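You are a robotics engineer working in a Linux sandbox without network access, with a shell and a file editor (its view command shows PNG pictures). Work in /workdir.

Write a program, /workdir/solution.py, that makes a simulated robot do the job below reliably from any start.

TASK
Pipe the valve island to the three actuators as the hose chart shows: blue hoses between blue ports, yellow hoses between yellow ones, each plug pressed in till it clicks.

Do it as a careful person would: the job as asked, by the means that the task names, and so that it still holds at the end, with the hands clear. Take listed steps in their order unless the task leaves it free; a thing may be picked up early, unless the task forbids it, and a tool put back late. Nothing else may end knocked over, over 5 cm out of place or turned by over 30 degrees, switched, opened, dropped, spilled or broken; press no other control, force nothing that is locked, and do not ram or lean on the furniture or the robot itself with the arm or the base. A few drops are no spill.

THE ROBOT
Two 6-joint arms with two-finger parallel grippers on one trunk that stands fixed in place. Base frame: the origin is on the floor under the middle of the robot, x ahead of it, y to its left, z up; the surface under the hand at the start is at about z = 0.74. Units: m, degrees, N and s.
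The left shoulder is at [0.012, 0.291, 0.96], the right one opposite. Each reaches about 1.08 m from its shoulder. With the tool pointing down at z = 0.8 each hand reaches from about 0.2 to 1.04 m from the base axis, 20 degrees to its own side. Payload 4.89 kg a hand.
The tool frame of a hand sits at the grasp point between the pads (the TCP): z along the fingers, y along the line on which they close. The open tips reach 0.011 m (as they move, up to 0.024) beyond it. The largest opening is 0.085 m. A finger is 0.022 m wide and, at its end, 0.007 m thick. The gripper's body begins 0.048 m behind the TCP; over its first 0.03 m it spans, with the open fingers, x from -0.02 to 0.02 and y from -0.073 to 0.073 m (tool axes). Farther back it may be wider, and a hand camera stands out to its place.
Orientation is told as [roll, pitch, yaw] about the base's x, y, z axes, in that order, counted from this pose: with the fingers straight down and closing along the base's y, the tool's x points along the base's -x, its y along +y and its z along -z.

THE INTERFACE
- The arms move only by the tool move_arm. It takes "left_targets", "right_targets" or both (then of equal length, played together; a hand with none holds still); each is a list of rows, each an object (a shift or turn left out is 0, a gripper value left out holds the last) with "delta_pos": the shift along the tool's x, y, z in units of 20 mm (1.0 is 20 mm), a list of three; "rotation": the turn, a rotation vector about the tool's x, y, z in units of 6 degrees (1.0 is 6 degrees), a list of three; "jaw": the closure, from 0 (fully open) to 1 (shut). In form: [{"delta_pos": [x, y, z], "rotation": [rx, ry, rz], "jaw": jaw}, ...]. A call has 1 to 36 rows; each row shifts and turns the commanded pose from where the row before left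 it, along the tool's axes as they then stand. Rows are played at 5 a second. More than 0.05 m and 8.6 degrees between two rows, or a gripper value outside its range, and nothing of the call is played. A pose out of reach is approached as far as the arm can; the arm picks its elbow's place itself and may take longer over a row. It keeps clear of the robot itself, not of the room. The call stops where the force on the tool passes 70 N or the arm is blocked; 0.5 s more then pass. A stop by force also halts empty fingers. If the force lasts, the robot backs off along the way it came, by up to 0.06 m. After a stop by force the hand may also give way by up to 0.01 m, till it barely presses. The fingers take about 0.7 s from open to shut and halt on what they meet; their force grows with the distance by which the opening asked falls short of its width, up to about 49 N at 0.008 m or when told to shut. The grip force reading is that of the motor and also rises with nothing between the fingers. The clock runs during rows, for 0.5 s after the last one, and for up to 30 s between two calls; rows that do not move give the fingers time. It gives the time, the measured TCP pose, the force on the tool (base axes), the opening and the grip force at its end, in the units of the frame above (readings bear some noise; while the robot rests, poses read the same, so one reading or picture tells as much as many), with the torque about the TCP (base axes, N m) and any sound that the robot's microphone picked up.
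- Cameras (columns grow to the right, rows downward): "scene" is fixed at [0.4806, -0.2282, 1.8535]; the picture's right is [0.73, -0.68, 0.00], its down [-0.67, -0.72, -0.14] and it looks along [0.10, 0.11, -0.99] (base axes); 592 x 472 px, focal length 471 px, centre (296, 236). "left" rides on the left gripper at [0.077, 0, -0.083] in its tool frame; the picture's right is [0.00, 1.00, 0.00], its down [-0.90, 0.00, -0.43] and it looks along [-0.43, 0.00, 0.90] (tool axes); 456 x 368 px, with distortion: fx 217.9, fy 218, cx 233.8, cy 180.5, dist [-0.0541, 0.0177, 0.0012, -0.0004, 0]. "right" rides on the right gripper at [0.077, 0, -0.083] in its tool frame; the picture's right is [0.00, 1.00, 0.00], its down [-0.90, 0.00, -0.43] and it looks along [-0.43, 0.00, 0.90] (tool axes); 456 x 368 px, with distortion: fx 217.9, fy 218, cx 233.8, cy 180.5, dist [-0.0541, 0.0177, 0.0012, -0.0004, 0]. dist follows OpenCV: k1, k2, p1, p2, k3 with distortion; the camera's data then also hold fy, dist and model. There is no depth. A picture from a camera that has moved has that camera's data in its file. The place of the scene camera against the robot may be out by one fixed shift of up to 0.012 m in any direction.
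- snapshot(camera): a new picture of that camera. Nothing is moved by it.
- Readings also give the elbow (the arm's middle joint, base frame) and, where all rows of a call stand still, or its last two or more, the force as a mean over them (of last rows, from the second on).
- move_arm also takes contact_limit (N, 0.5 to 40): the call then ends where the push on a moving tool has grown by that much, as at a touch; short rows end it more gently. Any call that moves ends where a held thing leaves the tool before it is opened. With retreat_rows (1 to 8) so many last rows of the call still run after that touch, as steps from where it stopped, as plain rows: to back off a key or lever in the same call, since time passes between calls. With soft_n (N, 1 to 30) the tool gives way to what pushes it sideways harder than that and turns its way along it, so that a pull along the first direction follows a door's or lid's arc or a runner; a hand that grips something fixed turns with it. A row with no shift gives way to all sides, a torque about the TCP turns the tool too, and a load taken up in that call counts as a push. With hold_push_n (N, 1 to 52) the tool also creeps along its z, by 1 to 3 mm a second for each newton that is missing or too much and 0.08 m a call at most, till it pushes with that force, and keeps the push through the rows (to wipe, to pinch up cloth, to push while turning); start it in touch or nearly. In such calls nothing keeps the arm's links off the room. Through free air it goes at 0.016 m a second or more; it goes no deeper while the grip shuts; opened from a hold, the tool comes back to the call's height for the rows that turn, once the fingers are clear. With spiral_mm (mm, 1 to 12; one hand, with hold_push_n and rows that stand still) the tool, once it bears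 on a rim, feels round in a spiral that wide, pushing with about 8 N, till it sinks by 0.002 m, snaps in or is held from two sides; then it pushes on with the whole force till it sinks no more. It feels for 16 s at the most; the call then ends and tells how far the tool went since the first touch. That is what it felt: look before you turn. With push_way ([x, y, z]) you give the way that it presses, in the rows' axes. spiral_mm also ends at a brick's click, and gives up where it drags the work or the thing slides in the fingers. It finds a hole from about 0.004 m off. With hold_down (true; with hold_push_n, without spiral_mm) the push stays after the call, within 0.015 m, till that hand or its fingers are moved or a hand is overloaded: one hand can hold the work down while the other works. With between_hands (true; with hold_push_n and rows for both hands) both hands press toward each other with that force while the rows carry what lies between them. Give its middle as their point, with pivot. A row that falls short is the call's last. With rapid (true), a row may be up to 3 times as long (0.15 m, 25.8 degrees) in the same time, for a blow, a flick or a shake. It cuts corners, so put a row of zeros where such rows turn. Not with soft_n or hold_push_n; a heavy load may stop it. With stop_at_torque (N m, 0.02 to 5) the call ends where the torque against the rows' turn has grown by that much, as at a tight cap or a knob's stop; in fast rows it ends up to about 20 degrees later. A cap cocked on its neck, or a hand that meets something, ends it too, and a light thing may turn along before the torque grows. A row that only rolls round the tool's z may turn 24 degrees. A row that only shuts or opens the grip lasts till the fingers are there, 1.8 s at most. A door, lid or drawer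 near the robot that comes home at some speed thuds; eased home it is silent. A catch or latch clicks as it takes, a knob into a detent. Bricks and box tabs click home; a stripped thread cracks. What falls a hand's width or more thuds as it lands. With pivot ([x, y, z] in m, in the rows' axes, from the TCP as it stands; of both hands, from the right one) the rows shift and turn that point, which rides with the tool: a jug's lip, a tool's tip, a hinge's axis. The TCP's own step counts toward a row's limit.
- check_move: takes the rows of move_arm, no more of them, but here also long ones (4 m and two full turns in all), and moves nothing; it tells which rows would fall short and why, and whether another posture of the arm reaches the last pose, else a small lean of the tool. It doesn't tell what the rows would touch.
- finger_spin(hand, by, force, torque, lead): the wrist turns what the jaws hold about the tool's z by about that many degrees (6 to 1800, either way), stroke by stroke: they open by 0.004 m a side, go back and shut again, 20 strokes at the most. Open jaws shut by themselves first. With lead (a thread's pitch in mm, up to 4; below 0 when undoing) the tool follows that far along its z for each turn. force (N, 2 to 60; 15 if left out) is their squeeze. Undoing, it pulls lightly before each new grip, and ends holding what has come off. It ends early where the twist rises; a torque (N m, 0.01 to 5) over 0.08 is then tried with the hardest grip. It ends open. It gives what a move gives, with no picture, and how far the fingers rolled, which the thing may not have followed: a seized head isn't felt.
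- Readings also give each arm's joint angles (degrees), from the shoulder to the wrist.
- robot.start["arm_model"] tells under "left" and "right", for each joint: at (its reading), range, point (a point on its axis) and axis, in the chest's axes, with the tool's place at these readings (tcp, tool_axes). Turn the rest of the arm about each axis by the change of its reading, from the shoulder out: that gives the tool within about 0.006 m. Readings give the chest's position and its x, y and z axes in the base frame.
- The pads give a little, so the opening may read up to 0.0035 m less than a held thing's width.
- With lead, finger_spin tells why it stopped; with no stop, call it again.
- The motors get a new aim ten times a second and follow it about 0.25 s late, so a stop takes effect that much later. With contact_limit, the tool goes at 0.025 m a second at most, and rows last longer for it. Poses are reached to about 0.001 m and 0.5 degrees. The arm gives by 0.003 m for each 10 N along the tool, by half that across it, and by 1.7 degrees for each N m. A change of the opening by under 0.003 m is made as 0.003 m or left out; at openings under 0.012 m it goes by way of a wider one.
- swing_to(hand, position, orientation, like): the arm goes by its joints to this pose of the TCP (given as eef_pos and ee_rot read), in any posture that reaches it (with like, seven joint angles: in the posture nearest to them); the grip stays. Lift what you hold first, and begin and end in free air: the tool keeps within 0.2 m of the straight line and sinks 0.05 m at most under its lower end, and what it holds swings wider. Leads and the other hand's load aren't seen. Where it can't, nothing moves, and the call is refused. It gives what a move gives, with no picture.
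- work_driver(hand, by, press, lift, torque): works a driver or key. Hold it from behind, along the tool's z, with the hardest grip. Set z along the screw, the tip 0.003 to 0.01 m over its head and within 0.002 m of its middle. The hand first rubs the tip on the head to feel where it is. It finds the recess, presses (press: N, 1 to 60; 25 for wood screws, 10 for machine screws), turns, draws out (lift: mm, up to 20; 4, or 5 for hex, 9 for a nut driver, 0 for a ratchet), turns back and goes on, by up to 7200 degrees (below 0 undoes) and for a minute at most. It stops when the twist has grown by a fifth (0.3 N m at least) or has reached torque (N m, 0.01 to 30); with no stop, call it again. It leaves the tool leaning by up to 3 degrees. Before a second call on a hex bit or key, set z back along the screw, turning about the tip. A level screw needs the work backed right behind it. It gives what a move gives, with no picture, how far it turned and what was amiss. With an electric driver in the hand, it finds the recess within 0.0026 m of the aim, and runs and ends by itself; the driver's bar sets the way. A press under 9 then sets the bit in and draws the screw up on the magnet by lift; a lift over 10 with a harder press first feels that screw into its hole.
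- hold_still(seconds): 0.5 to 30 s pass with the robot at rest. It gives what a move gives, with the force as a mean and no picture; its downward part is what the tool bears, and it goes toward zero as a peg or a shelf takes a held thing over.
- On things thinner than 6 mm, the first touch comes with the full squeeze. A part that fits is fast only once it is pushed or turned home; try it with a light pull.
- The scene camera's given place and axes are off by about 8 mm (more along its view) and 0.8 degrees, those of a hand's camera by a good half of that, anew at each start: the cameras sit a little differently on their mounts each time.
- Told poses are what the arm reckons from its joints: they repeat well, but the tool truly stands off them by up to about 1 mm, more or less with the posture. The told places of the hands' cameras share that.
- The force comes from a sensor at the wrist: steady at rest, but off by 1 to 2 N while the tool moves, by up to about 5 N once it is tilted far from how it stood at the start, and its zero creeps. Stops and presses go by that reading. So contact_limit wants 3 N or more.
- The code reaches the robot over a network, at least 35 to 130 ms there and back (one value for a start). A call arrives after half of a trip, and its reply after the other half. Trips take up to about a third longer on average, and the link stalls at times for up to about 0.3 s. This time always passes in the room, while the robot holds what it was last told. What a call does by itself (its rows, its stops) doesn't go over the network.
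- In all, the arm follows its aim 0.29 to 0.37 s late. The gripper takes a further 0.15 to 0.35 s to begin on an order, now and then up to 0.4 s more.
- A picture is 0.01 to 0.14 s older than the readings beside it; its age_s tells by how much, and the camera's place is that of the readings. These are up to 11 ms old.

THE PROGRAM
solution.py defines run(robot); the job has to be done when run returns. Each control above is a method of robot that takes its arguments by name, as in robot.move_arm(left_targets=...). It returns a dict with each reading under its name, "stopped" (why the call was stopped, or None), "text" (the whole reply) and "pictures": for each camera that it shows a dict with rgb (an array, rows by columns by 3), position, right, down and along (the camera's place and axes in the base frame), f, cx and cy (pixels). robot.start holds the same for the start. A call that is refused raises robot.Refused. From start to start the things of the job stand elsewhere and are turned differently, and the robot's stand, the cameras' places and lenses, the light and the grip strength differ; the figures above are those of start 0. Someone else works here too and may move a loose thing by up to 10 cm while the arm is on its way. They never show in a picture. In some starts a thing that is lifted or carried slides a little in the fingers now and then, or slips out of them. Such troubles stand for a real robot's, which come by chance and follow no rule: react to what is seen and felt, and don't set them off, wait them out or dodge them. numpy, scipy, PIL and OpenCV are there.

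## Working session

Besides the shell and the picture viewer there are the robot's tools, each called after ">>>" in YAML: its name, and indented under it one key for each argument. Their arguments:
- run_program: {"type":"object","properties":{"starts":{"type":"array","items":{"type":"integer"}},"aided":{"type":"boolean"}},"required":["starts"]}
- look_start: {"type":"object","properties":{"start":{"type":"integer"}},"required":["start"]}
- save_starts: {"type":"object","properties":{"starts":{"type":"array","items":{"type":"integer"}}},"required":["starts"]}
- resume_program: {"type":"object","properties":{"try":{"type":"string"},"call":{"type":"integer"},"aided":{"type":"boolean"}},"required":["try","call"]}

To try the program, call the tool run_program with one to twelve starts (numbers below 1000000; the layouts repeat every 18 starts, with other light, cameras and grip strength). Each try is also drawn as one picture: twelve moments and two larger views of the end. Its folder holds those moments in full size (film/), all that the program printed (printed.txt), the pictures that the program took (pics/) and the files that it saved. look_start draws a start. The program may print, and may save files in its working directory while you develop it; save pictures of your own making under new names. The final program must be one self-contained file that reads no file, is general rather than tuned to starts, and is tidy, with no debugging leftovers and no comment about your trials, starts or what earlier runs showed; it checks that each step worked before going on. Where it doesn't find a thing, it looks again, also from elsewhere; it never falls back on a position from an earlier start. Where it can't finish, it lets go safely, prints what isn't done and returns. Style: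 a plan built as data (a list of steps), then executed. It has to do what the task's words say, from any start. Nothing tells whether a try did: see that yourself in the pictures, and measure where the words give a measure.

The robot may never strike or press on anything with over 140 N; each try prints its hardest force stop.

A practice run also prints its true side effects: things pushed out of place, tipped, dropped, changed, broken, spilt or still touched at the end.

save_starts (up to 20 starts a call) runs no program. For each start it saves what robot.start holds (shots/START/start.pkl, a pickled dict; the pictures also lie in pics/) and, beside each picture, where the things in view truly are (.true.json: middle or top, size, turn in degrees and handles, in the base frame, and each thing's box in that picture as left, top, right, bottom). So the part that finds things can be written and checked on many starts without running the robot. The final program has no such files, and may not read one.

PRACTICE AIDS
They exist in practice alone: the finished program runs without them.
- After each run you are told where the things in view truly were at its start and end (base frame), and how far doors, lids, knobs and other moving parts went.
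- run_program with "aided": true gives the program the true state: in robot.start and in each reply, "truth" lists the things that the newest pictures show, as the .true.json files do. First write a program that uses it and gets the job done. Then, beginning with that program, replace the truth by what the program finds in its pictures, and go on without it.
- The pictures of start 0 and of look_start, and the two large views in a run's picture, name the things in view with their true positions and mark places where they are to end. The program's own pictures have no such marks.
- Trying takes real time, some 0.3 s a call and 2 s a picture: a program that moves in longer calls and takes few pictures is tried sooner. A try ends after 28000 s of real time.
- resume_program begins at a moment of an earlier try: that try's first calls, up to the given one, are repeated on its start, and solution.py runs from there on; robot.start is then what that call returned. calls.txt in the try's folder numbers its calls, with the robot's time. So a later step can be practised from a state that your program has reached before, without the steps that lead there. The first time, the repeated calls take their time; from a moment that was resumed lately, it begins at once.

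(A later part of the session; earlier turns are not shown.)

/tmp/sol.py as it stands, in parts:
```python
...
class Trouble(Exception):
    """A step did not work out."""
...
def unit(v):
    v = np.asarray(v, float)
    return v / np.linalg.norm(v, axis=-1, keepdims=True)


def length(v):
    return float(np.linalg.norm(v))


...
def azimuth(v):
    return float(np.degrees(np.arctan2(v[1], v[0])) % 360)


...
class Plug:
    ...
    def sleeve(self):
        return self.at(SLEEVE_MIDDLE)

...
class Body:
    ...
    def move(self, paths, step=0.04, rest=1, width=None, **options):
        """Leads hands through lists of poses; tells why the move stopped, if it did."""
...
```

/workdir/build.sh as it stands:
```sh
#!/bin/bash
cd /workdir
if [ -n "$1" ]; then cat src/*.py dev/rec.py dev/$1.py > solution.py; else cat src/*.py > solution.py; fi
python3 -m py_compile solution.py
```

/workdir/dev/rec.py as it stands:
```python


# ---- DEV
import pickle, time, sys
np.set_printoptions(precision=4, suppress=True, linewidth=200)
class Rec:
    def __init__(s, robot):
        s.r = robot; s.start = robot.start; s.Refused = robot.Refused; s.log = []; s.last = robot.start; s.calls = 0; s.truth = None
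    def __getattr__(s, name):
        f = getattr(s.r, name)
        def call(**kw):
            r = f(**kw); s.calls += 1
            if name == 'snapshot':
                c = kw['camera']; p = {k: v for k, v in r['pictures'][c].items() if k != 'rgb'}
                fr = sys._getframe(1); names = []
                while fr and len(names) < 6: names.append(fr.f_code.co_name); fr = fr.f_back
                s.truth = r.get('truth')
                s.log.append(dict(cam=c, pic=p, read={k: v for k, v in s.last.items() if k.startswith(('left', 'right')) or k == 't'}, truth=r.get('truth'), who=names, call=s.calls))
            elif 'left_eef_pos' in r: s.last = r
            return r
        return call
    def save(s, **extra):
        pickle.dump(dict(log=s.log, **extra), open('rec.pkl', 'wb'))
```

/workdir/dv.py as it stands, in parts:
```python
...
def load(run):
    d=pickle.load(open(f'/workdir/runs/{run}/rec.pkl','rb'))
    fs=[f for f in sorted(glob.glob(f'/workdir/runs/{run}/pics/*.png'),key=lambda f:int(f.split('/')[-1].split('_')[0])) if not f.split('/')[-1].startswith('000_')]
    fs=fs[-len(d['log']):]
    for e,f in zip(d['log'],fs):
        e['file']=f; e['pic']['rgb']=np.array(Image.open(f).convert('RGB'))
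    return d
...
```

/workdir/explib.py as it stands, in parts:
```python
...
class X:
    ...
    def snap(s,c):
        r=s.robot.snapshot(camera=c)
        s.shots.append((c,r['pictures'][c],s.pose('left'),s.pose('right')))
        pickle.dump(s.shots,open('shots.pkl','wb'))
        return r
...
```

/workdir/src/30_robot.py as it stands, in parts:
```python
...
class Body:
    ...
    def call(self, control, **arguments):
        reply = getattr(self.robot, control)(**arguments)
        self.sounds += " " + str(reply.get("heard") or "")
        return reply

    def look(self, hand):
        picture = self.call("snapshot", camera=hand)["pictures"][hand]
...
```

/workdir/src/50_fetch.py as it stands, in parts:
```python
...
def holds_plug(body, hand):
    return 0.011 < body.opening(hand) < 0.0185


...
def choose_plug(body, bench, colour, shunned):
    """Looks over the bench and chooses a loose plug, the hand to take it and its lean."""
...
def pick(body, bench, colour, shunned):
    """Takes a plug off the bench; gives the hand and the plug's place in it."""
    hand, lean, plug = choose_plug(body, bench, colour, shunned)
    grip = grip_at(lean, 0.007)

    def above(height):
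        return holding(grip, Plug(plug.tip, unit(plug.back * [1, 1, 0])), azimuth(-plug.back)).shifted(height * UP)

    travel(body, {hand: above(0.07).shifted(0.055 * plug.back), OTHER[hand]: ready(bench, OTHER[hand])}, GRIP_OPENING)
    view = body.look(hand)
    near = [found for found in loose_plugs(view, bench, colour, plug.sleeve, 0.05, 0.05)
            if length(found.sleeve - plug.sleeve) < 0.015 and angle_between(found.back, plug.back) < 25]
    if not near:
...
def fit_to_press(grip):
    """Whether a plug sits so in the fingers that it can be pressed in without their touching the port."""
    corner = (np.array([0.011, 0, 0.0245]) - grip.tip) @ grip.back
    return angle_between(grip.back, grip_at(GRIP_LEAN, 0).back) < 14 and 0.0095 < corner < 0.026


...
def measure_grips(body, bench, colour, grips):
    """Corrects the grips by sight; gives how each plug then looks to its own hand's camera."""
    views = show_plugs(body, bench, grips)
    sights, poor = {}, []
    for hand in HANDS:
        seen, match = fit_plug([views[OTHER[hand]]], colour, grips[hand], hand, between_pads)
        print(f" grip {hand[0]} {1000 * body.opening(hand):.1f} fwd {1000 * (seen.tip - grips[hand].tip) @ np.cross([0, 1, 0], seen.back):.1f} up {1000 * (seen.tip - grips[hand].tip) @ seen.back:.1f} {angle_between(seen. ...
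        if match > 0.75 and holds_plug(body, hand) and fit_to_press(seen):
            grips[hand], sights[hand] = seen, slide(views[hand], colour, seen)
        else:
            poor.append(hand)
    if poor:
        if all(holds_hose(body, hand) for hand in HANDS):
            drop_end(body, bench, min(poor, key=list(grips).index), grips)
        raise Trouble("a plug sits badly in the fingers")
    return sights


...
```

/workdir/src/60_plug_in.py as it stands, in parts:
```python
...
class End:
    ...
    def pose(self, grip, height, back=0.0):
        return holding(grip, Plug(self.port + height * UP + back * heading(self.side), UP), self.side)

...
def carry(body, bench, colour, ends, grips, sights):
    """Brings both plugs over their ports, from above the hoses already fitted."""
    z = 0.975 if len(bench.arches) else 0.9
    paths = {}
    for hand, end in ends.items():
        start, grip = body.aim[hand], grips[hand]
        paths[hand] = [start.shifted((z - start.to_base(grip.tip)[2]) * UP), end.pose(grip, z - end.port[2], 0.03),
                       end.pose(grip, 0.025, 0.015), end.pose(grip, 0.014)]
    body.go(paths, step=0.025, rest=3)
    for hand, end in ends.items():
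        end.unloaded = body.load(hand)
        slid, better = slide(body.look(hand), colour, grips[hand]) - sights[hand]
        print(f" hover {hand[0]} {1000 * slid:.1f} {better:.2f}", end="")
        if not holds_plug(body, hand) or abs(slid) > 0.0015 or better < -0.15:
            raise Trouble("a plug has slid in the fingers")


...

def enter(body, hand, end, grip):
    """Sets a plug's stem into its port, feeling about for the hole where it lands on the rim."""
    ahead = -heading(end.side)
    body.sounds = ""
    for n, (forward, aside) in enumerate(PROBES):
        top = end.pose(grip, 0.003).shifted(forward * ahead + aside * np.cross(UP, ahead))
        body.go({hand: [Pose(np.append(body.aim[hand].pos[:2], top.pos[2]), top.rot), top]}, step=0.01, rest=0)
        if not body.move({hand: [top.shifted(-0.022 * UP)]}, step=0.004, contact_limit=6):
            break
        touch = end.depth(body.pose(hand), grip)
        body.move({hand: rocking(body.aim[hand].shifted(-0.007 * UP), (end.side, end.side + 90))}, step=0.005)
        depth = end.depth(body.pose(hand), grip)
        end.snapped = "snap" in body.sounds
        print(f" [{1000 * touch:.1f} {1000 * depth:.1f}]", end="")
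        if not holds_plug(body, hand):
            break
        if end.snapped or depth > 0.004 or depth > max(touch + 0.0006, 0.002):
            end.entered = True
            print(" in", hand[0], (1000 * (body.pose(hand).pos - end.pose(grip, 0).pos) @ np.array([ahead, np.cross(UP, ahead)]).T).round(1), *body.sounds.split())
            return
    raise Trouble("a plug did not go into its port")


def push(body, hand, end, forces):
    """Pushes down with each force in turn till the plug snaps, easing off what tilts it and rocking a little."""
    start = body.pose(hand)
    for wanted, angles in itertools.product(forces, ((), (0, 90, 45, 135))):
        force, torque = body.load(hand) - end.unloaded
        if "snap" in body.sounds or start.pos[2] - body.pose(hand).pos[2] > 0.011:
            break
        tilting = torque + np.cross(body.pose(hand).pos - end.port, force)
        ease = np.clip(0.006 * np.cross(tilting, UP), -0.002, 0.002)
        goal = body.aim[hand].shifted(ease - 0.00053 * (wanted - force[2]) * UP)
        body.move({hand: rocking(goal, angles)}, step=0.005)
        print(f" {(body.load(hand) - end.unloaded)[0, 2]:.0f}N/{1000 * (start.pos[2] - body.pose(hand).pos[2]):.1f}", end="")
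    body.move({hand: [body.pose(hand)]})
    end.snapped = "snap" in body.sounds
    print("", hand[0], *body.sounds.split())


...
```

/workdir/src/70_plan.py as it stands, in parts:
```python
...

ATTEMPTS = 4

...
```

```bash
cd /workdir && python3 - <<'E'
p='/workdir/src/60_plug_in.py'; s=open(p).read()
s=s.replace('''        end.snapped = "snap" in body.sounds
        print(f" [{''','''        print(f" [{''')
s=s.replace('''        if end.snapped or depth > 0.004 or depth > max(touch + 0.0006, 0.002):
            end.entered = True
''','''        if depth > 0.004 or depth > max(touch + 0.0006, 0.002):
            unload(body, hand, end)
            end.entered = True
''')
s=s.replace('''    body.move({hand: [body.pose(hand)]})
    end.snapped = "snap" in body.sounds
''','''    unload(body, hand, end)
''')
s=s.replace('''def enter(''','''def unload(body, hand, end):
    """Takes the push off a plug and notes whether it was heard to snap."""
    body.move({hand: [body.pose(hand)]}, rest=0)
    end.snapped = "snap" in body.sounds


def enter(''')
open(p,'w').write(s)
E
./build.sh main
```

```text
(no output)
```

>>> run_program:
  starts: [0,4]
  aided: true

```text
start 0: the program ran to its end; ended at 637 s after 397 calls; force stops 0; side effects: none; picture: runs/021_start0/film.png
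truly, at the start (base frame, m): blue air hose middle [0.522, 0.093, 0.744]; blue hose plug middle [0.518, -0.095, 0.747], turned -180.0 degrees; blue hose plug middle [0.517, 0.281, 0.747], turned 0.0 degrees; blue air hose middle [0.564, 0.089, 0.744]; blue hose plug middle [0.562, -0.099, 0.747], turned -179.0 degrees; blue hose plug middle [0.557, 0.277, 0.747], turned 1.0 degrees; blue air hose middle [0.657, 0.063, 0.744]; blue hose plug middle [0.639, -0.124, 0.747], turned 176.0 degrees; blue hose plug middle [0.665, 0.251, 0.747], turned -4.0 degrees; yellow air hose middle [0.511, -0.395, 0.744]; yellow hose plug middle [0.507, -0.207, 0.747], turned 0.0 degrees; yellow hose plug middle [0.505, -0.583, 0.747], turned 180.0 degrees; yellow air hose middle [0.563, -0.422, 0.744]; yellow hose plug middle [0.555, -0.235, 0.747], turned 1.0 degrees; yellow hose plug middle [0.562, -0.611, 0.747], turned -179.0 degrees; yellow air hose middle [0.63, -0.397, 0.744]
truly, at the end (base frame, m): blue air hose middle [0.742, -0.209, 0.909]; blue hose plug middle [0.78, -0.302, 0.834], turned -133.0 degrees; blue hose plug middle [0.688, -0.132, 0.806], turned 109.0 degrees; blue air hose middle [0.742, -0.082, 0.916]; blue hose plug middle [0.78, -0.132, 0.834], turned -131.0 degrees; blue hose plug middle [0.688, -0.058, 0.806], turned 109.0 degrees; blue air hose middle [0.74, -0.089, 0.892]; blue hose plug middle [0.688, -0.206, 0.806], turned 162.0 degrees; blue hose plug middle [0.78, 0.038, 0.834], turned 39.0 degrees; yellow air hose middle [0.741, -0.242, 0.909]; yellow hose plug middle [0.688, -0.168, 0.806], turned 80.0 degrees; yellow hose plug middle [0.78, -0.338, 0.834], turned -162.0 degrees; yellow air hose middle [0.739, -0.113, 0.915]; yellow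 hose plug middle [0.688, -0.094, 0.806], turned 81.0 degrees; yellow hose plug middle [0.78, -0.168, 0.834], turned -161.0 degrees; yellow air hose middle [0.74, -0.126, 0.892]
yellow hose of valve 3 44.0 54
 grip l 13.9 fwd 2.2 up -1.0 0deg m0.96 grip r 15.8 fwd -0.6 up 1.1 0deg m0.98 hover r 0.1 -0.06 hover l 0.1 0.03 [2.4 4.0] in r [-0.5  0.9]
 [2.1 3.0] in l [ 0. -1.]
 24N/4.1 29N/4.9 r
 21N/5.1 30N/6.1 l
 neck 0.0083 39N/0.6 36N/1.0 37N/5.9 r snap
 neck 0.0083 34N/0.0 35N/1.0 44N/1.1 39N/5.3 l snap
blue hose of valve 3 146.6 113
 grip l 15.8 fwd 1.2 up -0.4 0deg m0.93 grip r 13.9 fwd -1.5 up 0.6 3deg m0.91 hover r 0.3 -0.10 hover l -0.4 -0.02 [0.5 0.6] [0.5 0.5] [3.7 4.2] in r [-1.8  0.1]
 [0.5 0.5] [1.3 4.4] in l [ 1.7 -1. ]
 29N/2.1 24N/4.0 r
 24N/3.8 25N/6.7 l
 neck 0.0083 40N/0.3 34N/1.1 36N/5.8 r snap
 neck 0.0076 30N/2.6 l snap
blue hose of valve 1 256.8 178
 grip l 15.8 fwd 1.2 up -0.3 1deg m0.92 grip r 13.9 fwd -1.1 up -0.2 2deg m0.92 hover l -0.0 0.07 hover r 0.2 -0.05 [3.4 3.6] [2.0 3.2] in l [1.5 0.5]
 [2.2 4.0] in r [-1.3  0.1]
 23N/3.6 29N/4.2 l
 24N/4.0 29N/4.5 r
 neck 0.0089 32N/0.8 35N/1.2 46N/1.2 42N/3.0 53N/3.1 48N/5.9 l snap
 neck 0.0089 38N/0.2 34N/1.8 43N/2.2 38N/6.3 r snap
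yellow hose of valve 1 373.7 245
 grip l 13.9 fwd 0.6 up -0.2 0deg m0.98 grip r 15.8 fwd -0.5 up 0.2 0deg m0.98 hover l 0.6 0.09 hover r -0.1 -0.13 [3.7 5.1] in l [0.6 0.2]
 [4.6 5.3] in r [-0.2  0.3]
 20N/4.5 28N/6.8 l snap
 25N/4.6 30N/4.8 r
 neck 0.0079 40N/0.2 31N/1.6 42N/4.1 r snap
blue hose of valve 2 463.3 296
 grip l 15.8 fwd 1.0 up -0.9 1deg m0.92 grip r 13.9 fwd -2.6 up 0.4 2deg m0.92 hover l -0.2 0.02 hover r -0.2 0.03 [3.8 5.4] in l [0.6 0.5]
 [2.9 5.8] in r [-0.5  0.3]
 23N/2.6 27N/4.3 l
 22N/7.0 r snap
 neck 0.0079 34N/0.3 30N/3.5 l snap
yellow hose of valve 2 546.3 345
 grip l 13.9 fwd -1.3 up -0.7 1deg m0.98 grip r 15.8 fwd -0.7 up 1.2 0deg m0.98 hover l 0.9 0.09 hover r -0.2 -0.07 [-0.2 -0.2] [0.1 0.2] [1.4 4.0] in l [-0.7  0.5]
 [4.3 4.9] in r [-0.1  0.6]
 24N/1.7 19N/8.3 l snap
 25N/5.0 23N/9.7 r snap

start 4: the program ran to its end; ended at 764 s after 472 calls; force stops 0; side effects: none; picture: runs/021_start4/film.png
truly, at the start (base frame, m): blue air hose middle [0.53, 0.172, 0.744]; blue hose plug middle [0.534, -0.016, 0.747], turned -177.0 degrees; blue hose plug middle [0.517, 0.36, 0.747], turned 2.0 degrees; blue air hose middle [0.627, 0.251, 0.744]; blue hose plug middle [0.649, 0.064, 0.747], turned -172.0 degrees; blue hose plug middle [0.596, 0.437, 0.747], turned 8.0 degrees; blue air hose middle [0.734, 0.139, 0.744]; blue hose plug middle [0.732, -0.049, 0.747], turned -179.0 degrees; blue hose plug middle [0.725, 0.327, 0.747], turned 1.0 degrees; yellow air hose middle [0.659, -0.191, 0.747]; yellow hose plug middle [0.594, -0.015, 0.747], turned 19.0 degrees; yellow hose plug middle [0.721, -0.369, 0.747], turned -158.0 degrees; yellow air hose middle [0.613, -0.299, 0.744]; yellow hose plug middle [0.558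, -0.119, 0.747], turned 16.0 degrees; yellow hose plug middle [0.661, -0.481, 0.747], turned -163.0 degrees; yellow air hose middle [0.649, -0.23, 0.746]
truly, at the end (base frame, m): blue air hose middle [0.74, 0.016, 0.917]; blue hose plug middle [0.78, -0.032, 0.834], turned -113.0 degrees; blue hose plug middle [0.688, 0.042, 0.806], turned 113.0 degrees; blue air hose middle [0.74, 0.011, 0.892]; blue hose plug middle [0.688, -0.106, 0.806], turned 162.0 degrees; blue hose plug middle [0.78, 0.138, 0.834], turned 41.0 degrees; blue air hose middle [0.746, -0.105, 0.907]; blue hose plug middle [0.78, -0.202, 0.834], turned -128.0 degrees; blue hose plug middle [0.688, -0.032, 0.806], turned 91.0 degrees; yellow air hose middle [0.744, -0.145, 0.908]; yellow hose plug middle [0.688, -0.068, 0.806], turned 18.0 degrees; yellow hose plug middle [0.78, -0.238, 0.834], turned -112.0 degrees; yellow air hose middle [0.74, -0.026, 0.892]; yellow hose plug middle [0.78, 0.101, 0.834], turned 12.0 degrees; yellow hose plug middle [0.688, -0.142, 0.806], turned 135.0 degrees; yellow air hose middle [0.736, -0.014, 0.915]
3]
 24N/3.8 30N/4.3 r
 25N/3.7 29N/4.9 l
 neck 0.009 36N/1.1 35N/1.2 44N/1.4 40N/5.5 r snap
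 neck 0.009 38N/0.2 28N/4.5 l snap
blue hose of valve 3 155.0 117
 grip l 16.0 fwd 2.5 up -1.3 1deg m0.87 grip r 14.1 fwd -2.9 up 1.2 3deg m0.85 hover r 0.1 0.07 hover l 0.2 -0.09 [0.8 1.1] [0.9 0.9] [2.7 4.4] in r [-2.1  0.5]
 [0.7 0.7] [4.4 4.4] in l [2.3 0.1]
 26N/3.2 27N/4.6 r
 23N/3.9 27N/6.1 l
 neck 0.009 37N/1.1 28N/5.2 r snap
 neck 0.008 37N/0.2 28N/5.0 l snap
blue hose of valve 1 269.5 182
 grip l 16.0 fwd 2.4 up -1.2 1deg m0.89 grip r 14.1 fwd -3.0 up -0.3 4deg m0.86 hover l 0.0 0.03 hover r 0.0 -0.04 [2.9 4.2] in l [-0.7  0.2]
 [3.0 4.0] in r [-0.7 -0.1]
 23N/3.7 26N/5.0 l
 22N/4.9 29N/5.9 r
 neck 0.0083 32N/2.1 32N/4.1 l snap
 neck 0.0083 34N/1.0 28N/5.4 r snap
yellow hose of valve 1 365.6 238
 grip l 14.1 fwd 2.0 up -1.8 1deg m0.94 grip r 16.0 fwd -0.4 up 2.0 0deg m0.97 hover l 0.2 0.03 hover r 0.2 -0.18yellow hose of valve 1: a plug has slid in the fingers 266
 grip l 14.1 fwd -0.4 up -0.1 1deg m0.94 grip r 16.0 fwd -0.5 up -0.5 0deg m0.97 hover l 0.4 0.03 hover r -0.1 -0.17yellow hose of valve 1: a plug has slid in the fingers 275
 grip l 14.1 fwd 0.2 up -0.3 0deg m0.95 grip r 16.0 fwd 0.1 up 0.2 0deg m0.98 hover l 0.1 0.05 hover r 0.2 -0.19yellow hose of valve 1: a plug has slid in the fingers 284
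 grip l 14.1 fwd 0.5 up 0.2 0deg m0.94 grip r 16.0 fwd 0.0 up 0.1 0deg m0.97 hover l 0.2 0.04 hover r -0.7 -0.14 [6.1 6.3] in l [-0.2 -0.2]
 [4.4 5.9] in r [0.  0.6]
 28N/2.4 22N/6.3 l snap
 24N/2.8 25N/5.5 r
 neck 0.0058 neck 0.0077 33N/1.5 r snap
blue hose of valve 2 501.8 317
 grip l 16.0 fwd 2.4 up -0.0 2deg m0.91 grip r 14.1 fwd -2.5 up 0.7 2deg m0.92blue hose of valve 2: a plug sits badly in the fingers 347
 grip l 15.7 fwd -0.5 up 1.2 3deg m0.89 grip r 14.1 fwd -0.0 up -0.5 1deg m0.92 hover l 0.5 0.04 hover r -0.2 0.06 [4.3 5.6] in l [-0.8 -0.2]
 [1.6 3.7] in r [-0.9  0.2]
 23N/2.7 27N/4.7 l
 26N/3.5 28N/4.3 r
 neck 0.009 34N/0.3 31N/3.3 l snap
 neck 0.009 39N/0.0 35N/0.6 45N/0.7 35N/5.5 r snap
yellow hose of valve 2 631.4 395
 grip l 15.7 fwd 0.7 up -0.5 1deg m0.95 grip r 16.0 fwd -2.1 up 1.1 0deg m0.99yellow hose of valve 2: a plug sits badly in the fingers 423
 grip l 15.7 fwd -0.3 up 0.5 0deg m0.96 grip r 16.0 fwd -3.3 up 1.0 1deg m0.98 hover l 0.7 0.09 hover r -0.4 -0.10 [3.4 4.1] in l [-0.3 -0.4]
 [1.8 4.1] in r [-1.  0.]
 22N/3.8 27N/4.6 l
 27N/3.3 28N/4.1 r
 neck 0.009 34N/0.2 28N/5.1 l snap
 neck 0.009 40N/0.4 35N/0.7 46N/0.7 35N/5.3 r snap
```

```bash
cd /workdir
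mkdir -p bak && cp -r src bak/021 && ls -la --time-style=full-iso runs/021_start0/film.png runs/021_start4/film.png runs/021_start0/rec.pkl runs/021_start4/rec.pkl
```

```text
-rw-r--r-- 1 agent agent 1496516 1970-01-01 00:00:00.000000000 +0000 runs/021_start0/film.png
-rw-r--r-- 1 agent agent  306467 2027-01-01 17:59:15.653499260 +0000 runs/021_start0/rec.pkl
-rw-r--r-- 1 agent agent 1436016 1970-01-01 00:00:00.000000000 +0000 runs/021_start4/film.png
-rw-r--r-- 1 agent agent  396417 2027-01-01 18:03:30.993510030 +0000 runs/021_start4/rec.pkl
```

View /workdir/runs/021_start4/film.png

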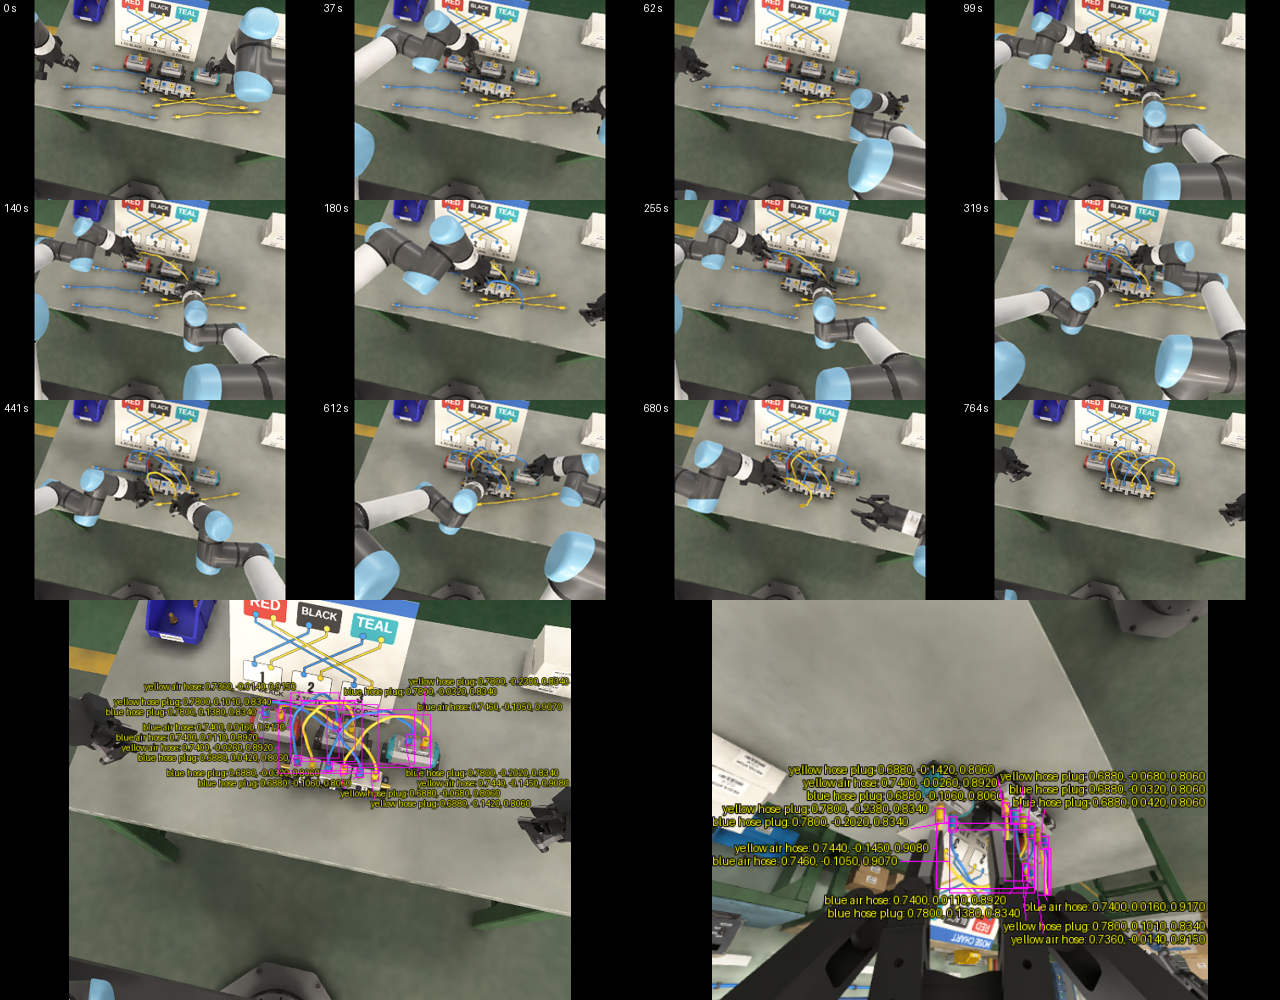

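```bash
cd /workdir && python3 - <<'E'
p='/workdir/src/60_plug_in.py'; s=open(p).read()
s=s.replace("better < -0.15","better < -0.35")
open(p,'w').write(s)
p='/workdir/src/50_fetch.py'; s=open(p).read()
s=s.replace('''        if match > 0.75 and holds_plug(body, hand) and fit_to_press(seen):
''','''        if length(seen.tip - grips[hand].tip) < 0.004:
            seen = Plug((seen.tip + grips[hand].tip) / 2, unit(seen.back + grips[hand].back))
        if match > 0.75 and holds_plug(body, hand) and fit_to_press(seen):
''')
s=s.replace('''    hand, lean, plug = choose_plug(body, bench, colour, shunned)
''','''    hand, lean, plug = choose_plug(body, bench, colour, shunned)
    print(" pick", hand, lean, plug.sleeve[:2].round(3), round(azimuth(-plug.back)))
''')
open(p,'w').write(s)
p='/workdir/src/30_robot.py'; s=open(p).read()
s=s.replace('''        reply = getattr(self.robot, control)(**arguments)
''','''        try:
            reply = getattr(self.robot, control)(**arguments)
        except self.robot.Refused as refusal:
            raise Trouble(f"the robot refused a call: {refusal}") from refusal
''')
open(p,'w').write(s)
p='/workdir/src/70_plan.py'; s=open(p).read()
s=s.replace("ATTEMPTS = 4","ATTEMPTS = 6")
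open(p,'w').write(s)
E
cat > dev/main.py <<'E'
import builtins
LOG=open('log.txt','w')
def print(*a,**k):
    builtins.print(*a,**k,file=LOG,flush=True)
    if a and isinstance(a[0],str) and ':' in a[0]: builtins.print(' '.join(map(str,a))[:170])
_run=run
_Body=Body
class Body(_Body):
    last=None
    def __init__(s,robot):
        super().__init__(robot); Body.last=s
    def call(s,control,**kw):
        r=super().call(control,**kw)
        if r.get('heard') and r['heard']!='snap': print(f"<{r['heard']} @{s.robot.calls} {sys._getframe(3).f_code.co_name}>",end='')
        if r.get('stopped') and 'contact_limit' not in kw: print(f"<STOP {r['stopped'][:60]} @{s.robot.calls}>",end='')
        return r
_survey=survey
KEEP={}
def survey(body):
    b=_survey(body); KEEP['ports']=b.ports; KEEP['wiring']=b.wiring; return b
def run(robot):
    robot=Rec(robot)
    try:
        _run(robot)
        KEEP['end']=robot.r.snapshot(camera='scene').get('truth')
    except Trouble as e: print('trouble:',e,robot.calls)
    finally: robot.save(eyes={h:(e.mount,e.gains) for h,e in Body.last.eyes.items()},**KEEP)
E
sed -i "s/    fs=fs\[-len(d\['log'\]):\]/    fs=[f for f in fs if 'scene' not in f][-len(d['log']):]/" dv.py; grep -n "fs=" dv.py; ./build.sh main
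```

```text
12:    fs=[f for f in sorted(glob.glob(f'/workdir/runs/{run}/pics/*.png'),key=lambda f:int(f.split('/')[-1].split('_')[0])) if not f.split('/')[-1].startswith('000_')]
13:    fs=[f for f in fs if 'scene' not in f][-len(d['log']):]
```

>>> run_program:
  starts: [1,5,6,8,10,13,15,17]
  aided: true

```text
start 1: the program ran to its end; ended at 640 s after 393 calls; force stops 0; side effects: none; picture: runs/022_start1/film.png
truly, at the start (base frame, m): blue air hose middle [0.525, 0.176, 0.744]; blue hose plug middle [0.53, -0.012, 0.747], turned -177.0 degrees; blue hose plug middle [0.51, 0.364, 0.747], turned 3.0 degrees; blue air hose middle [0.573, 0.114, 0.744]; blue hose plug middle [0.576, -0.074, 0.747], turned -178.0 degrees; blue hose plug middle [0.561, 0.302, 0.747], turned 2.0 degrees; blue air hose middle [0.717, 0.142, 0.744]; blue hose plug middle [0.736, -0.045, 0.747], turned -173.0 degrees; blue hose plug middle [0.689, 0.328, 0.747], turned 7.0 degrees; yellow air hose middle [0.532, -0.313, 0.744]; yellow hose plug middle [0.519, -0.125, 0.747], turned 2.0 degrees; yellow hose plug middle [0.535, -0.501, 0.747], turned -178.0 degrees; yellow air hose middle [0.58, -0.334, 0.744]; yellow hose plug middle [0.576, -0.146, 0.747], turned 0.0 degrees; yellow hose plug middle [0.576, -0.522, 0.747], turned 180.0 degrees; yellow air hose middle [0.638, -0.275, 0.744]
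truly, at the end (base frame, m): blue air hose middle [0.744, -0.158, 0.908]; blue hose plug middle [0.78, -0.252, 0.834], turned -133.0 degrees; blue hose plug middle [0.688, -0.082, 0.806], turned 108.0 degrees; blue air hose middle [0.741, -0.032, 0.916]; blue hose plug middle [0.78, -0.082, 0.834], turned -133.0 degrees; blue hose plug middle [0.688, -0.008, 0.806], turned 110.0 degrees; blue air hose middle [0.74, -0.039, 0.892]; blue hose plug middle [0.688, -0.156, 0.806], turned 159.0 degrees; blue hose plug middle [0.78, 0.088, 0.834], turned 41.0 degrees; yellow air hose middle [0.741, -0.191, 0.908]; yellow hose plug middle [0.688, -0.118, 0.806], turned 80.0 degrees; yellow hose plug middle [0.78, -0.288, 0.834], turned -162.0 degrees; yellow air hose middle [0.739, -0.063, 0.915]; yellow hose plug middle [0.688, -0.044, 0.806], turned 81.0 degrees; yellow hose plug middle [0.78, -0.118, 0.834], turned -160.0 degrees; yellow air hose middle [0.74, -0.076, 0.892]

start 5: the program ran to its end; ended at 632 s after 407 calls; force stops 0; side effects: none; picture: runs/022_start5/film.png
truly, at the start (base frame, m): blue air hose middle [0.513, 0.05, 0.744]; blue hose plug middle [0.507, -0.138, 0.747], turned 180.0 degrees; blue hose plug middle [0.51, 0.238, 0.747], turned 0.0 degrees; blue air hose middle [0.608, 0.095, 0.744]; blue hose plug middle [0.602, -0.093, 0.747], turned 180.0 degrees; blue hose plug middle [0.605, 0.283, 0.747], turned 0.0 degrees; blue air hose middle [0.649, 0.034, 0.744]; blue hose plug middle [0.637, -0.154, 0.747], turned 178.0 degrees; blue hose plug middle [0.652, 0.222, 0.747], turned -2.0 degrees; yellow air hose middle [0.52, -0.448, 0.744]; yellow hose plug middle [0.518, -0.26, 0.747], turned -1.0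 degrees; yellow hose plug middle [0.512, -0.636, 0.747], turned 179.0 degrees; yellow air hose middle [0.628, -0.485, 0.744]; yellow hose plug middle [0.555, -0.314, 0.747], turned 27.0 degrees; yellow hose plug middle [0.662, -0.669, 0.747], turned -175.0 degrees; yellow air hose middle [0.619, -0.405, 0.747]
truly, at the end (base frame, m): blue air hose middle [0.742, -0.258, 0.909]; blue hose plug middle [0.78, -0.352, 0.834], turned -127.0 degrees; blue hose plug middle [0.688, -0.182, 0.806], turned 109.0 degrees; blue air hose middle [0.74, -0.133, 0.916]; blue hose plug middle [0.78, -0.182, 0.834], turned -133.0 degrees; blue hose plug middle [0.688, -0.108, 0.806], turned 110.0 degrees; blue air hose middle [0.74, -0.14, 0.892]; blue hose plug middle [0.688, -0.256, 0.806], turned 160.0 degrees; blue hose plug middle [0.78, -0.012, 0.834], turned 39.0 degrees; yellow air hose middle [0.74, -0.293, 0.908]; yellow hose plug middle [0.688, -0.218, 0.806], turned 80.0 degrees; yellow hose plug middle [0.78, -0.389, 0.834], turned -164.0 degrees; yellow air hose middle [0.74, -0.176, 0.892]; yellow hose plug middle [0.78, -0.049, 0.834], turned 12.0 degrees; yellow hose plug middle [0.688, -0.292, 0.806], turned 136.0 degrees; yellow air hose middle [0.739, -0.163, 0.915]
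yellow hose of valve 2: a plug has slid in the fingers 375

start 6: the program ran to its end; ended at 716 s after 463 calls; force stops 0; side effects: none; picture: runs/022_start6/film.png
truly, at the start (base frame, m): blue air hose middle [0.58, 0.178, 0.744]; blue hose plug middle [0.58, -0.01, 0.747], turned -179.0 degrees; blue hose plug middle [0.571, 0.366, 0.747], turned 1.0 degrees; blue air hose middle [0.627, 0.18, 0.744]; blue hose plug middle [0.621, -0.008, 0.747], turned 180.0 degrees; blue hose plug middle [0.623, 0.368, 0.747], turned 0.0 degrees; blue air hose middle [0.693, 0.172, 0.744]; blue hose plug middle [0.689, -0.016, 0.747], turned -180.0 degrees; blue hose plug middle [0.688, 0.36, 0.747], turned 0.0 degrees; yellow air hose middle [0.561, -0.289, 0.744]; yellow hose plug middle [0.558, -0.101, 0.747], turned 0.0 degrees; yellow hose plug middle [0.555, -0.477, 0.747], turned 180.0 degrees; yellow air hose middle [0.621, -0.298, 0.744]; yellow hose plug middle [0.623, -0.11, 0.747], turned -2.0 degrees; yellow hose plug middle [0.611, -0.486, 0.747], turned 178.0 degrees; yellow air hose middle [0.729, -0.282, 0.744]
truly, at the end (base frame, m): blue air hose middle [0.794, -0.108, 0.908]; blue hose plug middle [0.83, -0.202, 0.834], turned -133.0 degrees; blue hose plug middle [0.738, -0.032, 0.806], turned 110.0 degrees; blue air hose middle [0.791, 0.015, 0.917]; blue hose plug middle [0.83, -0.032, 0.834], turned -128.0 degrees; blue hose plug middle [0.738, 0.042, 0.806], turned 106.0 degrees; blue air hose middle [0.79, 0.011, 0.892]; blue hose plug middle [0.738, -0.106, 0.806], turned 160.0 degrees; blue hose plug middle [0.83, 0.138, 0.834], turned 41.0 degrees; yellow air hose middle [0.791, -0.142, 0.908]; yellow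 hose plug middle [0.738, -0.068, 0.806], turned 80.0 degrees; yellow hose plug middle [0.83, -0.238, 0.834], turned -162.0 degrees; yellow air hose middle [0.789, -0.013, 0.915]; yellow hose plug middle [0.738, 0.006, 0.806], turned 81.0 degrees; yellow hose plug middle [0.83, -0.068, 0.834], turned -161.0 degrees; yellow air hose middle [0.79, -0.026, 0.892]
blue hose of valve 1: a plug is stuck at the mouth of its port 254

start 8: the program ran to its end; ended at 877 s after 545 calls; force stops 0; side effects: none; picture: runs/022_start8/film.png
truly, at the start (base frame, m): blue air hose middle [0.541, 0.204, 0.744]; blue hose plug middle [0.537, 0.016, 0.747], turned -180.0 degrees; blue hose plug middle [0.535, 0.392, 0.747], turned 0.0 degrees; blue air hose middle [0.624, 0.279, 0.747]; blue hose plug middle [0.566, 0.1, 0.747], turned 165.0 degrees; blue hose plug middle [0.668, 0.462, 0.747], turned -15.0 degrees; blue air hose middle [0.593, 0.224, 0.744]; blue hose plug middle [0.578, 0.036, 0.747], turned 176.0 degrees; blue hose plug middle [0.6, 0.412, 0.747], turned -5.0 degrees; yellow air hose middle [0.539, -0.27, 0.744]; yellow hose plug middle [0.535, -0.082, 0.747], turned 0.0 degrees; yellow hose plug middle [0.535, -0.458, 0.747], turned 180.0 degrees; yellow air hose middle [0.58, -0.234, 0.744]; yellow hose plug middle [0.576, -0.046, 0.747], turned 0.0 degrees; yellow hose plug middle [0.576, -0.422, 0.747], turned 180.0 degrees; yellow air hose middle [0.646, -0.273, 0.744]
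truly, at the end (base frame, m): blue air hose middle [0.745, -0.055, 0.907]; blue hose plug middle [0.78, -0.152, 0.834], turned -135.0 degrees; blue hose plug middle [0.688, 0.018, 0.806], turned 106.0 degrees; blue air hose middle [0.74, 0.061, 0.893]; blue hose plug middle [0.688, -0.056, 0.807], turned 160.0 degrees; blue hose plug middle [0.78, 0.188, 0.834], turned 41.0 degrees; blue air hose middle [0.741, 0.067, 0.916]; blue hose plug middle [0.78, 0.018, 0.834], turned -132.0 degrees; blue hose plug middle [0.688, 0.092, 0.806], turned 109.0 degrees; yellow air hose middle [0.739, -0.093, 0.909]; yellow hose plug middle [0.688, -0.018, 0.806], turned 80.0 degrees; yellow hose plug middle [0.78, -0.188, 0.834], turned -146.0 degrees; yellow air hose middle [0.739, 0.037, 0.915]; yellow hose plug middle [0.688, 0.056, 0.806], turned 80.0 degrees; yellow hose plug middle [0.78, -0.018, 0.834], turned -161.0 degrees; yellow air hose middle [0.74, 0.024, 0.892]
yellow hose of valve 3: a plug is stuck at the mouth of its port 96
yellow hose of valve 3: a plug is stuck at the mouth of its port 121
blue hose of valve 1: a plug did not go into its port 297
<STOP stopped in row 4 (left hand): the held thing left the tool;  @435>
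blue hose of valve 2: a move was stopped: stopped in row 4 (left hand): the held thing left the tool; the commanded pose is now the measured one 435

start 10: the program ran to its end; ended at 732 s after 454 calls; force stops 0; side effects: none; picture: runs/022_start10/film.png
truly, at the start (base frame, m): blue air hose middle [0.524, 0.135, 0.744]; blue hose plug middle [0.516, -0.053, 0.747], turned 179.0 degrees; blue hose plug middle [0.522, 0.323, 0.747], turned -1.0 degrees; blue air hose middle [0.573, 0.106, 0.744]; blue hose plug middle [0.556, -0.082, 0.747], turned 176.0 degrees; blue hose plug middle [0.581, 0.294, 0.747], turned -4.0 degrees; blue air hose middle [0.621, 0.108, 0.744]; blue hose plug middle [0.604, -0.079, 0.747], turned 176.0 degrees; blue hose plug middle [0.629, 0.296, 0.747], turned -4.0 degrees; yellow air hose middle [0.513, -0.35, 0.744]; yellow hose plug middle [0.511, -0.162, 0.747], turned -1.0 degrees; yellow hose plug middle [0.506, -0.538, 0.747], turned 179.0 degrees; yellow air hose middle [0.574, -0.337, 0.744]; yellow hose plug middle [0.581, -0.149, 0.747], turned -3.0 degrees; yellow hose plug middle [0.559, -0.524, 0.747], turned 177.0 degrees; yellow air hose middle [0.726, -0.225, 0.744]
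truly, at the end (base frame, m): blue air hose middle [0.745, -0.155, 0.908]; blue hose plug middle [0.78, -0.252, 0.834], turned -140.0 degrees; blue hose plug middle [0.688, -0.082, 0.806], turned 114.0 degrees; blue air hose middle [0.74, -0.034, 0.916]; blue hose plug middle [0.78, -0.082, 0.834], turned -131.0 degrees; blue hose plug middle [0.688, -0.008, 0.806], turned 111.0 degrees; blue air hose middle [0.741, -0.039, 0.892]; blue hose plug middle [0.688, -0.156, 0.806], turned 161.0 degrees; blue hose plug middle [0.78, 0.088, 0.834], turned 38.0 degrees; yellow air hose middle [0.738, -0.063, 0.915]; yellow hose plug middle [0.688, -0.044, 0.806], turned 79.0 degrees; yellow hose plug middle [0.78, -0.118, 0.834], turned -161.0 degrees; yellow air hose middle [0.74, -0.076, 0.892]; yellow hose plug middle [0.78, 0.051, 0.834], turned 12.0 degrees; yellow hose plug middle [0.688, -0.192, 0.806], turned 150.0 degrees; yellow air hose middle [0.746, -0.192, 0.907]
<STOP stopped in row 8 (right hand): the held thing left the tool; @312>
blue hose of valve 2: a move was stopped: stopped in row 8 (right hand): the held thing left the tool; the commanded pose is now the measured one 312
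blue hose of valve 2: a plug sits badly in the fingers 331
yellow hose of valve 2: a plug sits badly in the fingers 402

start 13: the program ran to its end; ended at 658 s after 416 calls; force stops 0; side effects: none; picture: runs/022_start13/film.png
truly, at the start (base frame, m): blue air hose middle [0.578, 0.087, 0.744]; blue hose plug middle [0.565, -0.1, 0.747], turned 178.0 degrees; blue hose plug middle [0.581, 0.275, 0.747], turned -2.0 degrees; blue air hose middle [0.679, 0.121, 0.744]; blue hose plug middle [0.605, -0.052, 0.747], turned 158.0 degrees; blue hose plug middle [0.738, 0.299, 0.747], turned -18.0 degrees; blue air hose middle [0.681, 0.168, 0.749]; blue hose plug middle [0.699, -0.02, 0.747], turned -84.0 degrees; blue hose plug middle [0.664, 0.355, 0.747], turned -174.0 degrees; yellow air hose middle [0.575, -0.371, 0.744]; yellow hose plug middle [0.584, -0.183, 0.747], turned -4.0 degrees; yellow hose plug middle [0.558, -0.558, 0.747], turned 176.0 degrees; yellow air hose middle [0.625, -0.319, 0.744]; yellow hose plug middle [0.621, -0.131, 0.747], turned 0.0 degrees; yellow hose plug middle [0.621, -0.507, 0.747], turned -180.0 degrees; yellow air hose middle [0.706, -0.343, 0.744]
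truly, at the end (base frame, m): blue air hose middle [0.793, -0.208, 0.909]; blue hose plug middle [0.83, -0.302, 0.834], turned -132.0 degrees; blue hose plug middle [0.738, -0.132, 0.806], turned 111.0 degrees; blue air hose middle [0.789, -0.09, 0.892]; blue hose plug middle [0.738, -0.206, 0.806], turned 163.0 degrees; blue hose plug middle [0.83, 0.037, 0.834], turned 41.0 degrees; blue air hose middle [0.786, -0.091, 0.917]; blue hose plug middle [0.83, -0.132, 0.834], turned 108.0 degrees; blue hose plug middle [0.738, -0.058, 0.806], turned -130.0 degrees; yellow air hose middle [0.791, -0.243, 0.909]; yellow hose plug middle [0.738, -0.169, 0.806], turned 83.0 degrees; yellow hose plug middle [0.83, -0.338, 0.834], turned -162.0 degrees; yellow air hose middle [0.788, -0.115, 0.915]; yellow hose plug middle [0.738, -0.094, 0.806], turned 80.0 degrees; yellow hose plug middle [0.83, -0.169, 0.834], turned -161.0 degrees; yellow air hose middle [0.79, -0.126, 0.893]

start 15: the program ran to its end; ended at 1300 s after 805 calls; force stops 1, the hardest at 70 N; side effects: none; picture: runs/022_start15/film.png
truly, at the start (base frame, m): blue air hose middle [0.72, 0.241, 0.744]; blue hose plug middle [0.682, 0.057, 0.747], turned 168.0 degrees; blue hose plug middle [0.733, 0.427, 0.747], turned -2.0 degrees; blue air hose middle [0.732, 0.166, 0.747]; blue hose plug middle [0.718, -0.019, 0.747], turned 170.0 degrees; blue hose plug middle [0.698, 0.348, 0.747], turned 19.0 degrees; blue air hose middle [0.881, 0.237, 0.744]; blue hose plug middle [0.883, 0.049, 0.747], turned -178.0 degrees; blue hose plug middle [0.869, 0.425, 0.747], turned 2.0 degrees; yellow air hose middle [0.676, -0.316, 0.744]; yellow hose plug middle [0.664,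 -0.129, 0.747], turned 2.0 degrees; yellow hose plug middle [0.679, -0.505, 0.747], turned -178.0 degrees; yellow air hose middle [0.8, -0.203, 0.747]; yellow hose plug middle [0.766, -0.018, 0.747], turned -75.0 degrees; yellow hose plug middle [0.816, -0.39, 0.747], turned -174.0 degrees; yellow air hose middle [0.874, -0.299, 0.744]
truly, at the end (base frame, m): blue air hose middle [0.89, 0.013, 0.917]; blue hose plug middle [0.93, -0.032, 0.834], turned -134.0 degrees; blue hose plug middle [0.838, 0.042, 0.806], turned 81.0 degrees; blue air hose middle [0.894, -0.108, 0.908]; blue hose plug middle [0.93, -0.202, 0.834], turned -133.0 degrees; blue hose plug middle [0.838, -0.032, 0.806], turned 109.0 degrees; blue air hose middle [0.89, 0.011, 0.892]; blue hose plug middle [0.838, -0.106, 0.806], turned 167.0 degrees; blue hose plug middle [0.93, 0.137, 0.834], turned 39.0 degrees; yellow air hose middle [0.882, -0.015, 0.916]; yellow hose plug middle [0.838, 0.006, 0.806], turned 81.0 degrees; yellow hose plug middle [0.93, -0.068, 0.834], turned -117.0 degrees; yellow air hose middle [0.891, -0.143, 0.908]; yellow hose plug middle [0.838, -0.068, 0.806], turned 140.0 degrees; yellow hose plug middle [0.93, -0.239, 0.834], turned 140.0 degrees; yellow air hose middle [0.89, -0.027, 0.892]
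yellow hose of valve 3: a plug is stuck at the mouth of its port 115
yellow hose of valve 3: a plug is stuck at the mouth of its port 143
<STOP stopped in row 4 (right hand): the held thing left the tool; @152>
yellow hose of valve 3: a move was stopped: stopped in row 4 (right hand): the held thing left the tool; the commanded pose is now the measured one 152
<STOP stopped in row 9 (right hand): the held thing left the tool; @165>
yellow hose of valve 3: a move was stopped: stopped in row 9 (right hand): the held thing left the tool; the commanded pose is now the measured one 165
blue hose of valve 1: a plug did not go into its port 374
<STOP stopped in row 7 (right hand): the held thing left the tool; @377>
blue hose of valve 1: a move was stopped: stopped in row 7 (right hand): the held thing left the tool; the commanded pose is now the measured one 377
blue hose of valve 1: a plug did not go into its port 455
blue hose of valve 1: a plug is stuck at the mouth of its port 479
blue hose of valve 1: a plug did not go into its port 551
<STOP stopped in row 10 (right hand): the held thing left the tool @618>
yellow hose of valve 1: a move was stopped: stopped in row 10 (right hand): the held thing left the tool; the commanded pose is now the measured one 618
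<STOP stopped in row 5 (right hand): the force on the tool passed  @681>

start 17: the program ran to its end; ended at 764 s after 486 calls; force stops 0; side effects: none; picture: runs/022_start17/film.png
truly, at the start (base frame, m): blue air hose middle [0.62, 0.102, 0.744]; blue hose plug middle [0.62, -0.086, 0.747], turned -179.0 degrees; blue hose plug middle [0.611, 0.29, 0.747], turned 1.0 degrees; blue air hose middle [0.652, 0.164, 0.744]; blue hose plug middle [0.663, -0.024, 0.747], turned -175.0 degrees; blue hose plug middle [0.632, 0.351, 0.747], turned 5.0 degrees; blue air hose middle [0.727, 0.182, 0.744]; blue hose plug middle [0.723, -0.006, 0.747], turned -180.0 degrees; blue hose plug middle [0.722, 0.37, 0.747], turned 0.0 degrees; yellow air hose middle [0.627, -0.368, 0.744]; yellow hose plug middle [0.608, -0.181, 0.747], turned 4.0 degrees; yellow hose plug middle [0.637, -0.556, 0.747], turned -176.0 degrees; yellow air hose middle [0.7, -0.254, 0.744]; yellow hose plug middle [0.728, -0.068, 0.747], turned -10.0 degrees; yellow hose plug middle [0.663, -0.438, 0.747], turned 170.0 degrees; yellow air hose middle [0.776, -0.318, 0.745]
truly, at the end (base frame, m): blue air hose middle [0.844, -0.158, 0.908]; blue hose plug middle [0.88, -0.252, 0.834], turned -130.0 degrees; blue hose plug middle [0.788, -0.082, 0.806], turned 102.0 degrees; blue air hose middle [0.842, -0.032, 0.916]; blue hose plug middle [0.88, -0.082, 0.834], turned -133.0 degrees; blue hose plug middle [0.788, -0.008, 0.806], turned 114.0 degrees; blue air hose middle [0.84, -0.039, 0.892]; blue hose plug middle [0.788, -0.156, 0.806], turned 160.0 degrees; blue hose plug middle [0.88, 0.087, 0.834], turned 39.0 degrees; yellow air hose middle [0.839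, -0.062, 0.915]; yellow hose plug middle [0.788, -0.044, 0.806], turned 80.0 degrees; yellow hose plug middle [0.88, -0.118, 0.835], turned -159.0 degrees; yellow air hose middle [0.84, -0.076, 0.892]; yellow hose plug middle [0.88, 0.051, 0.834], turned 12.0 degrees; yellow hose plug middle [0.788, -0.192, 0.806], turned 134.0 degrees; yellow air hose middle [0.759, -0.346, 0.744]
blue hose of valve 2: a plug did not go into its port 378
yellow hose of valve 2: the plug is no longer where it lay 431
yellow hose of valve 2: the plug is no longer where it lay 442
yellow hose of valve 2: the plug is no longer where it lay 451
yellow hose of valve 2: the plug is no longer where it lay 462
yellow hose of valve 2: the plug is no longer where it lay 471
yellow hose of valve 2: the plug is no longer where it lay 482
not done: yellow hose of valve 2
```

```bash
cd /workdir
cp -r src bak/022; for s in 6 8; do echo == $s; grep -B4 -h ":" runs/022_start$s/log.txt | cut -c1-420; done
```

```text
== 6
 pick left 50 [0.624 0.362] 90
 grip l 16.0 fwd 1.3 up 0.5 1deg m0.92 grip r 14.0 fwd -1.3 up 1.8 2deg m0.92 hover l 0.1 0.06 hover r 0.1 0.02 [0.2 0.3] [0.3 0.1] [0.2 0.2] [0.3 0.3] [0.3 0.3] [3.2 3.3] [0.0 0.1] [0.4 0.4] [0.3 0.3] [0.6 0.6] [0.3 0.4] [0.4 0.5] [0.8 3.5] in l [ 3.2 -0.6]
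 [3.6 4.3] in r [-0.4  0.1]
 24N/1.5 30N/1.9 l
blue hose of valve 1: a plug is stuck at the mouth of its port 254
== 8
 pick right 50 [ 0.66  -0.454] 276
 grip l 14.0 fwd 1.9 up 2.4 0deg m0.97 grip r 16.1 fwd 1.4 up 1.2 1deg m0.99 hover r 0.3 -0.01 hover l 0.3 -0.01 [1.0 3.8] in r [0.4 0.3]
 [5.3 7.0] in l [-0.5 -0.8]
 28N/1.3 28N/1.5 r
yellow hose of valve 3: a plug is stuck at the mouth of its port 96
 grip l 14.0 fwd 1.3 up 1.7 0deg m0.97 grip r 16.1 fwd -3.1 up 0.1 6deg m0.99 hover r -0.0 0.01 hover l -0.4 0.01 [0.5 0.6] [2.9 4.0] in r [1.8 0.2]
 [2.0 3.8] in l [-0.8 -1.4]
 27N/1.0 32N/1.3 r
yellow hose of valve 3: a plug is stuck at the mouth of its port 121
--
 19N/6.0 29N/7.9 l snap
blue hose of valve 1 316.0 210
 pick left 50 [0.599 0.407] 87
 grip l 16.1 fwd 0.3 up 1.4 1deg m0.92 grip r 14.0 fwd 1.2 up -2.1 1deg m0.92 hover l 0.3 0.04 hover r -0.7 -0.06 [4.9 6.2] in l [-0.4 -0.6]
 [-0.4 -0.5] [-0.7 -0.6] [-0.6 -0.7] [-2.3 -2.3] [0.2 0.5] [-2.6 -2.6] [-2.4 -2.4] [-2.5 -2.5] [-2.5 -2.5] [-2.5 -2.5] [-2.5 -2.4] [-2.6 -2.5] [-2.3 -2.3] [-2.4 -2.4] [-2.6 -2.5] [-2.4 -2.4] [-2.5 -2.6]blue hose of valve 1: a plug did not go into its port 297
--
 neck 0.0084 28N/4.8 l snap
 neck 0.008 35N/0.2 31N/2.1 38N/5.8 r snap
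blue hose of valve 2 643.9 407
 pick left 50 [0.535 0.387] 90
 grip l 16.1 fwd 2.5 up 1.0 1deg m0.93 grip r 14.0 fwd 0.4 up -3.0 4deg m0.93<STOP stopped in row 4 (left hand): the held thing left the tool;  @435>blue hose of valve 2: a move was stopped: stopped in row 4 (left hand): the held thing left the tool; the commanded pose is now the measured one 435
```

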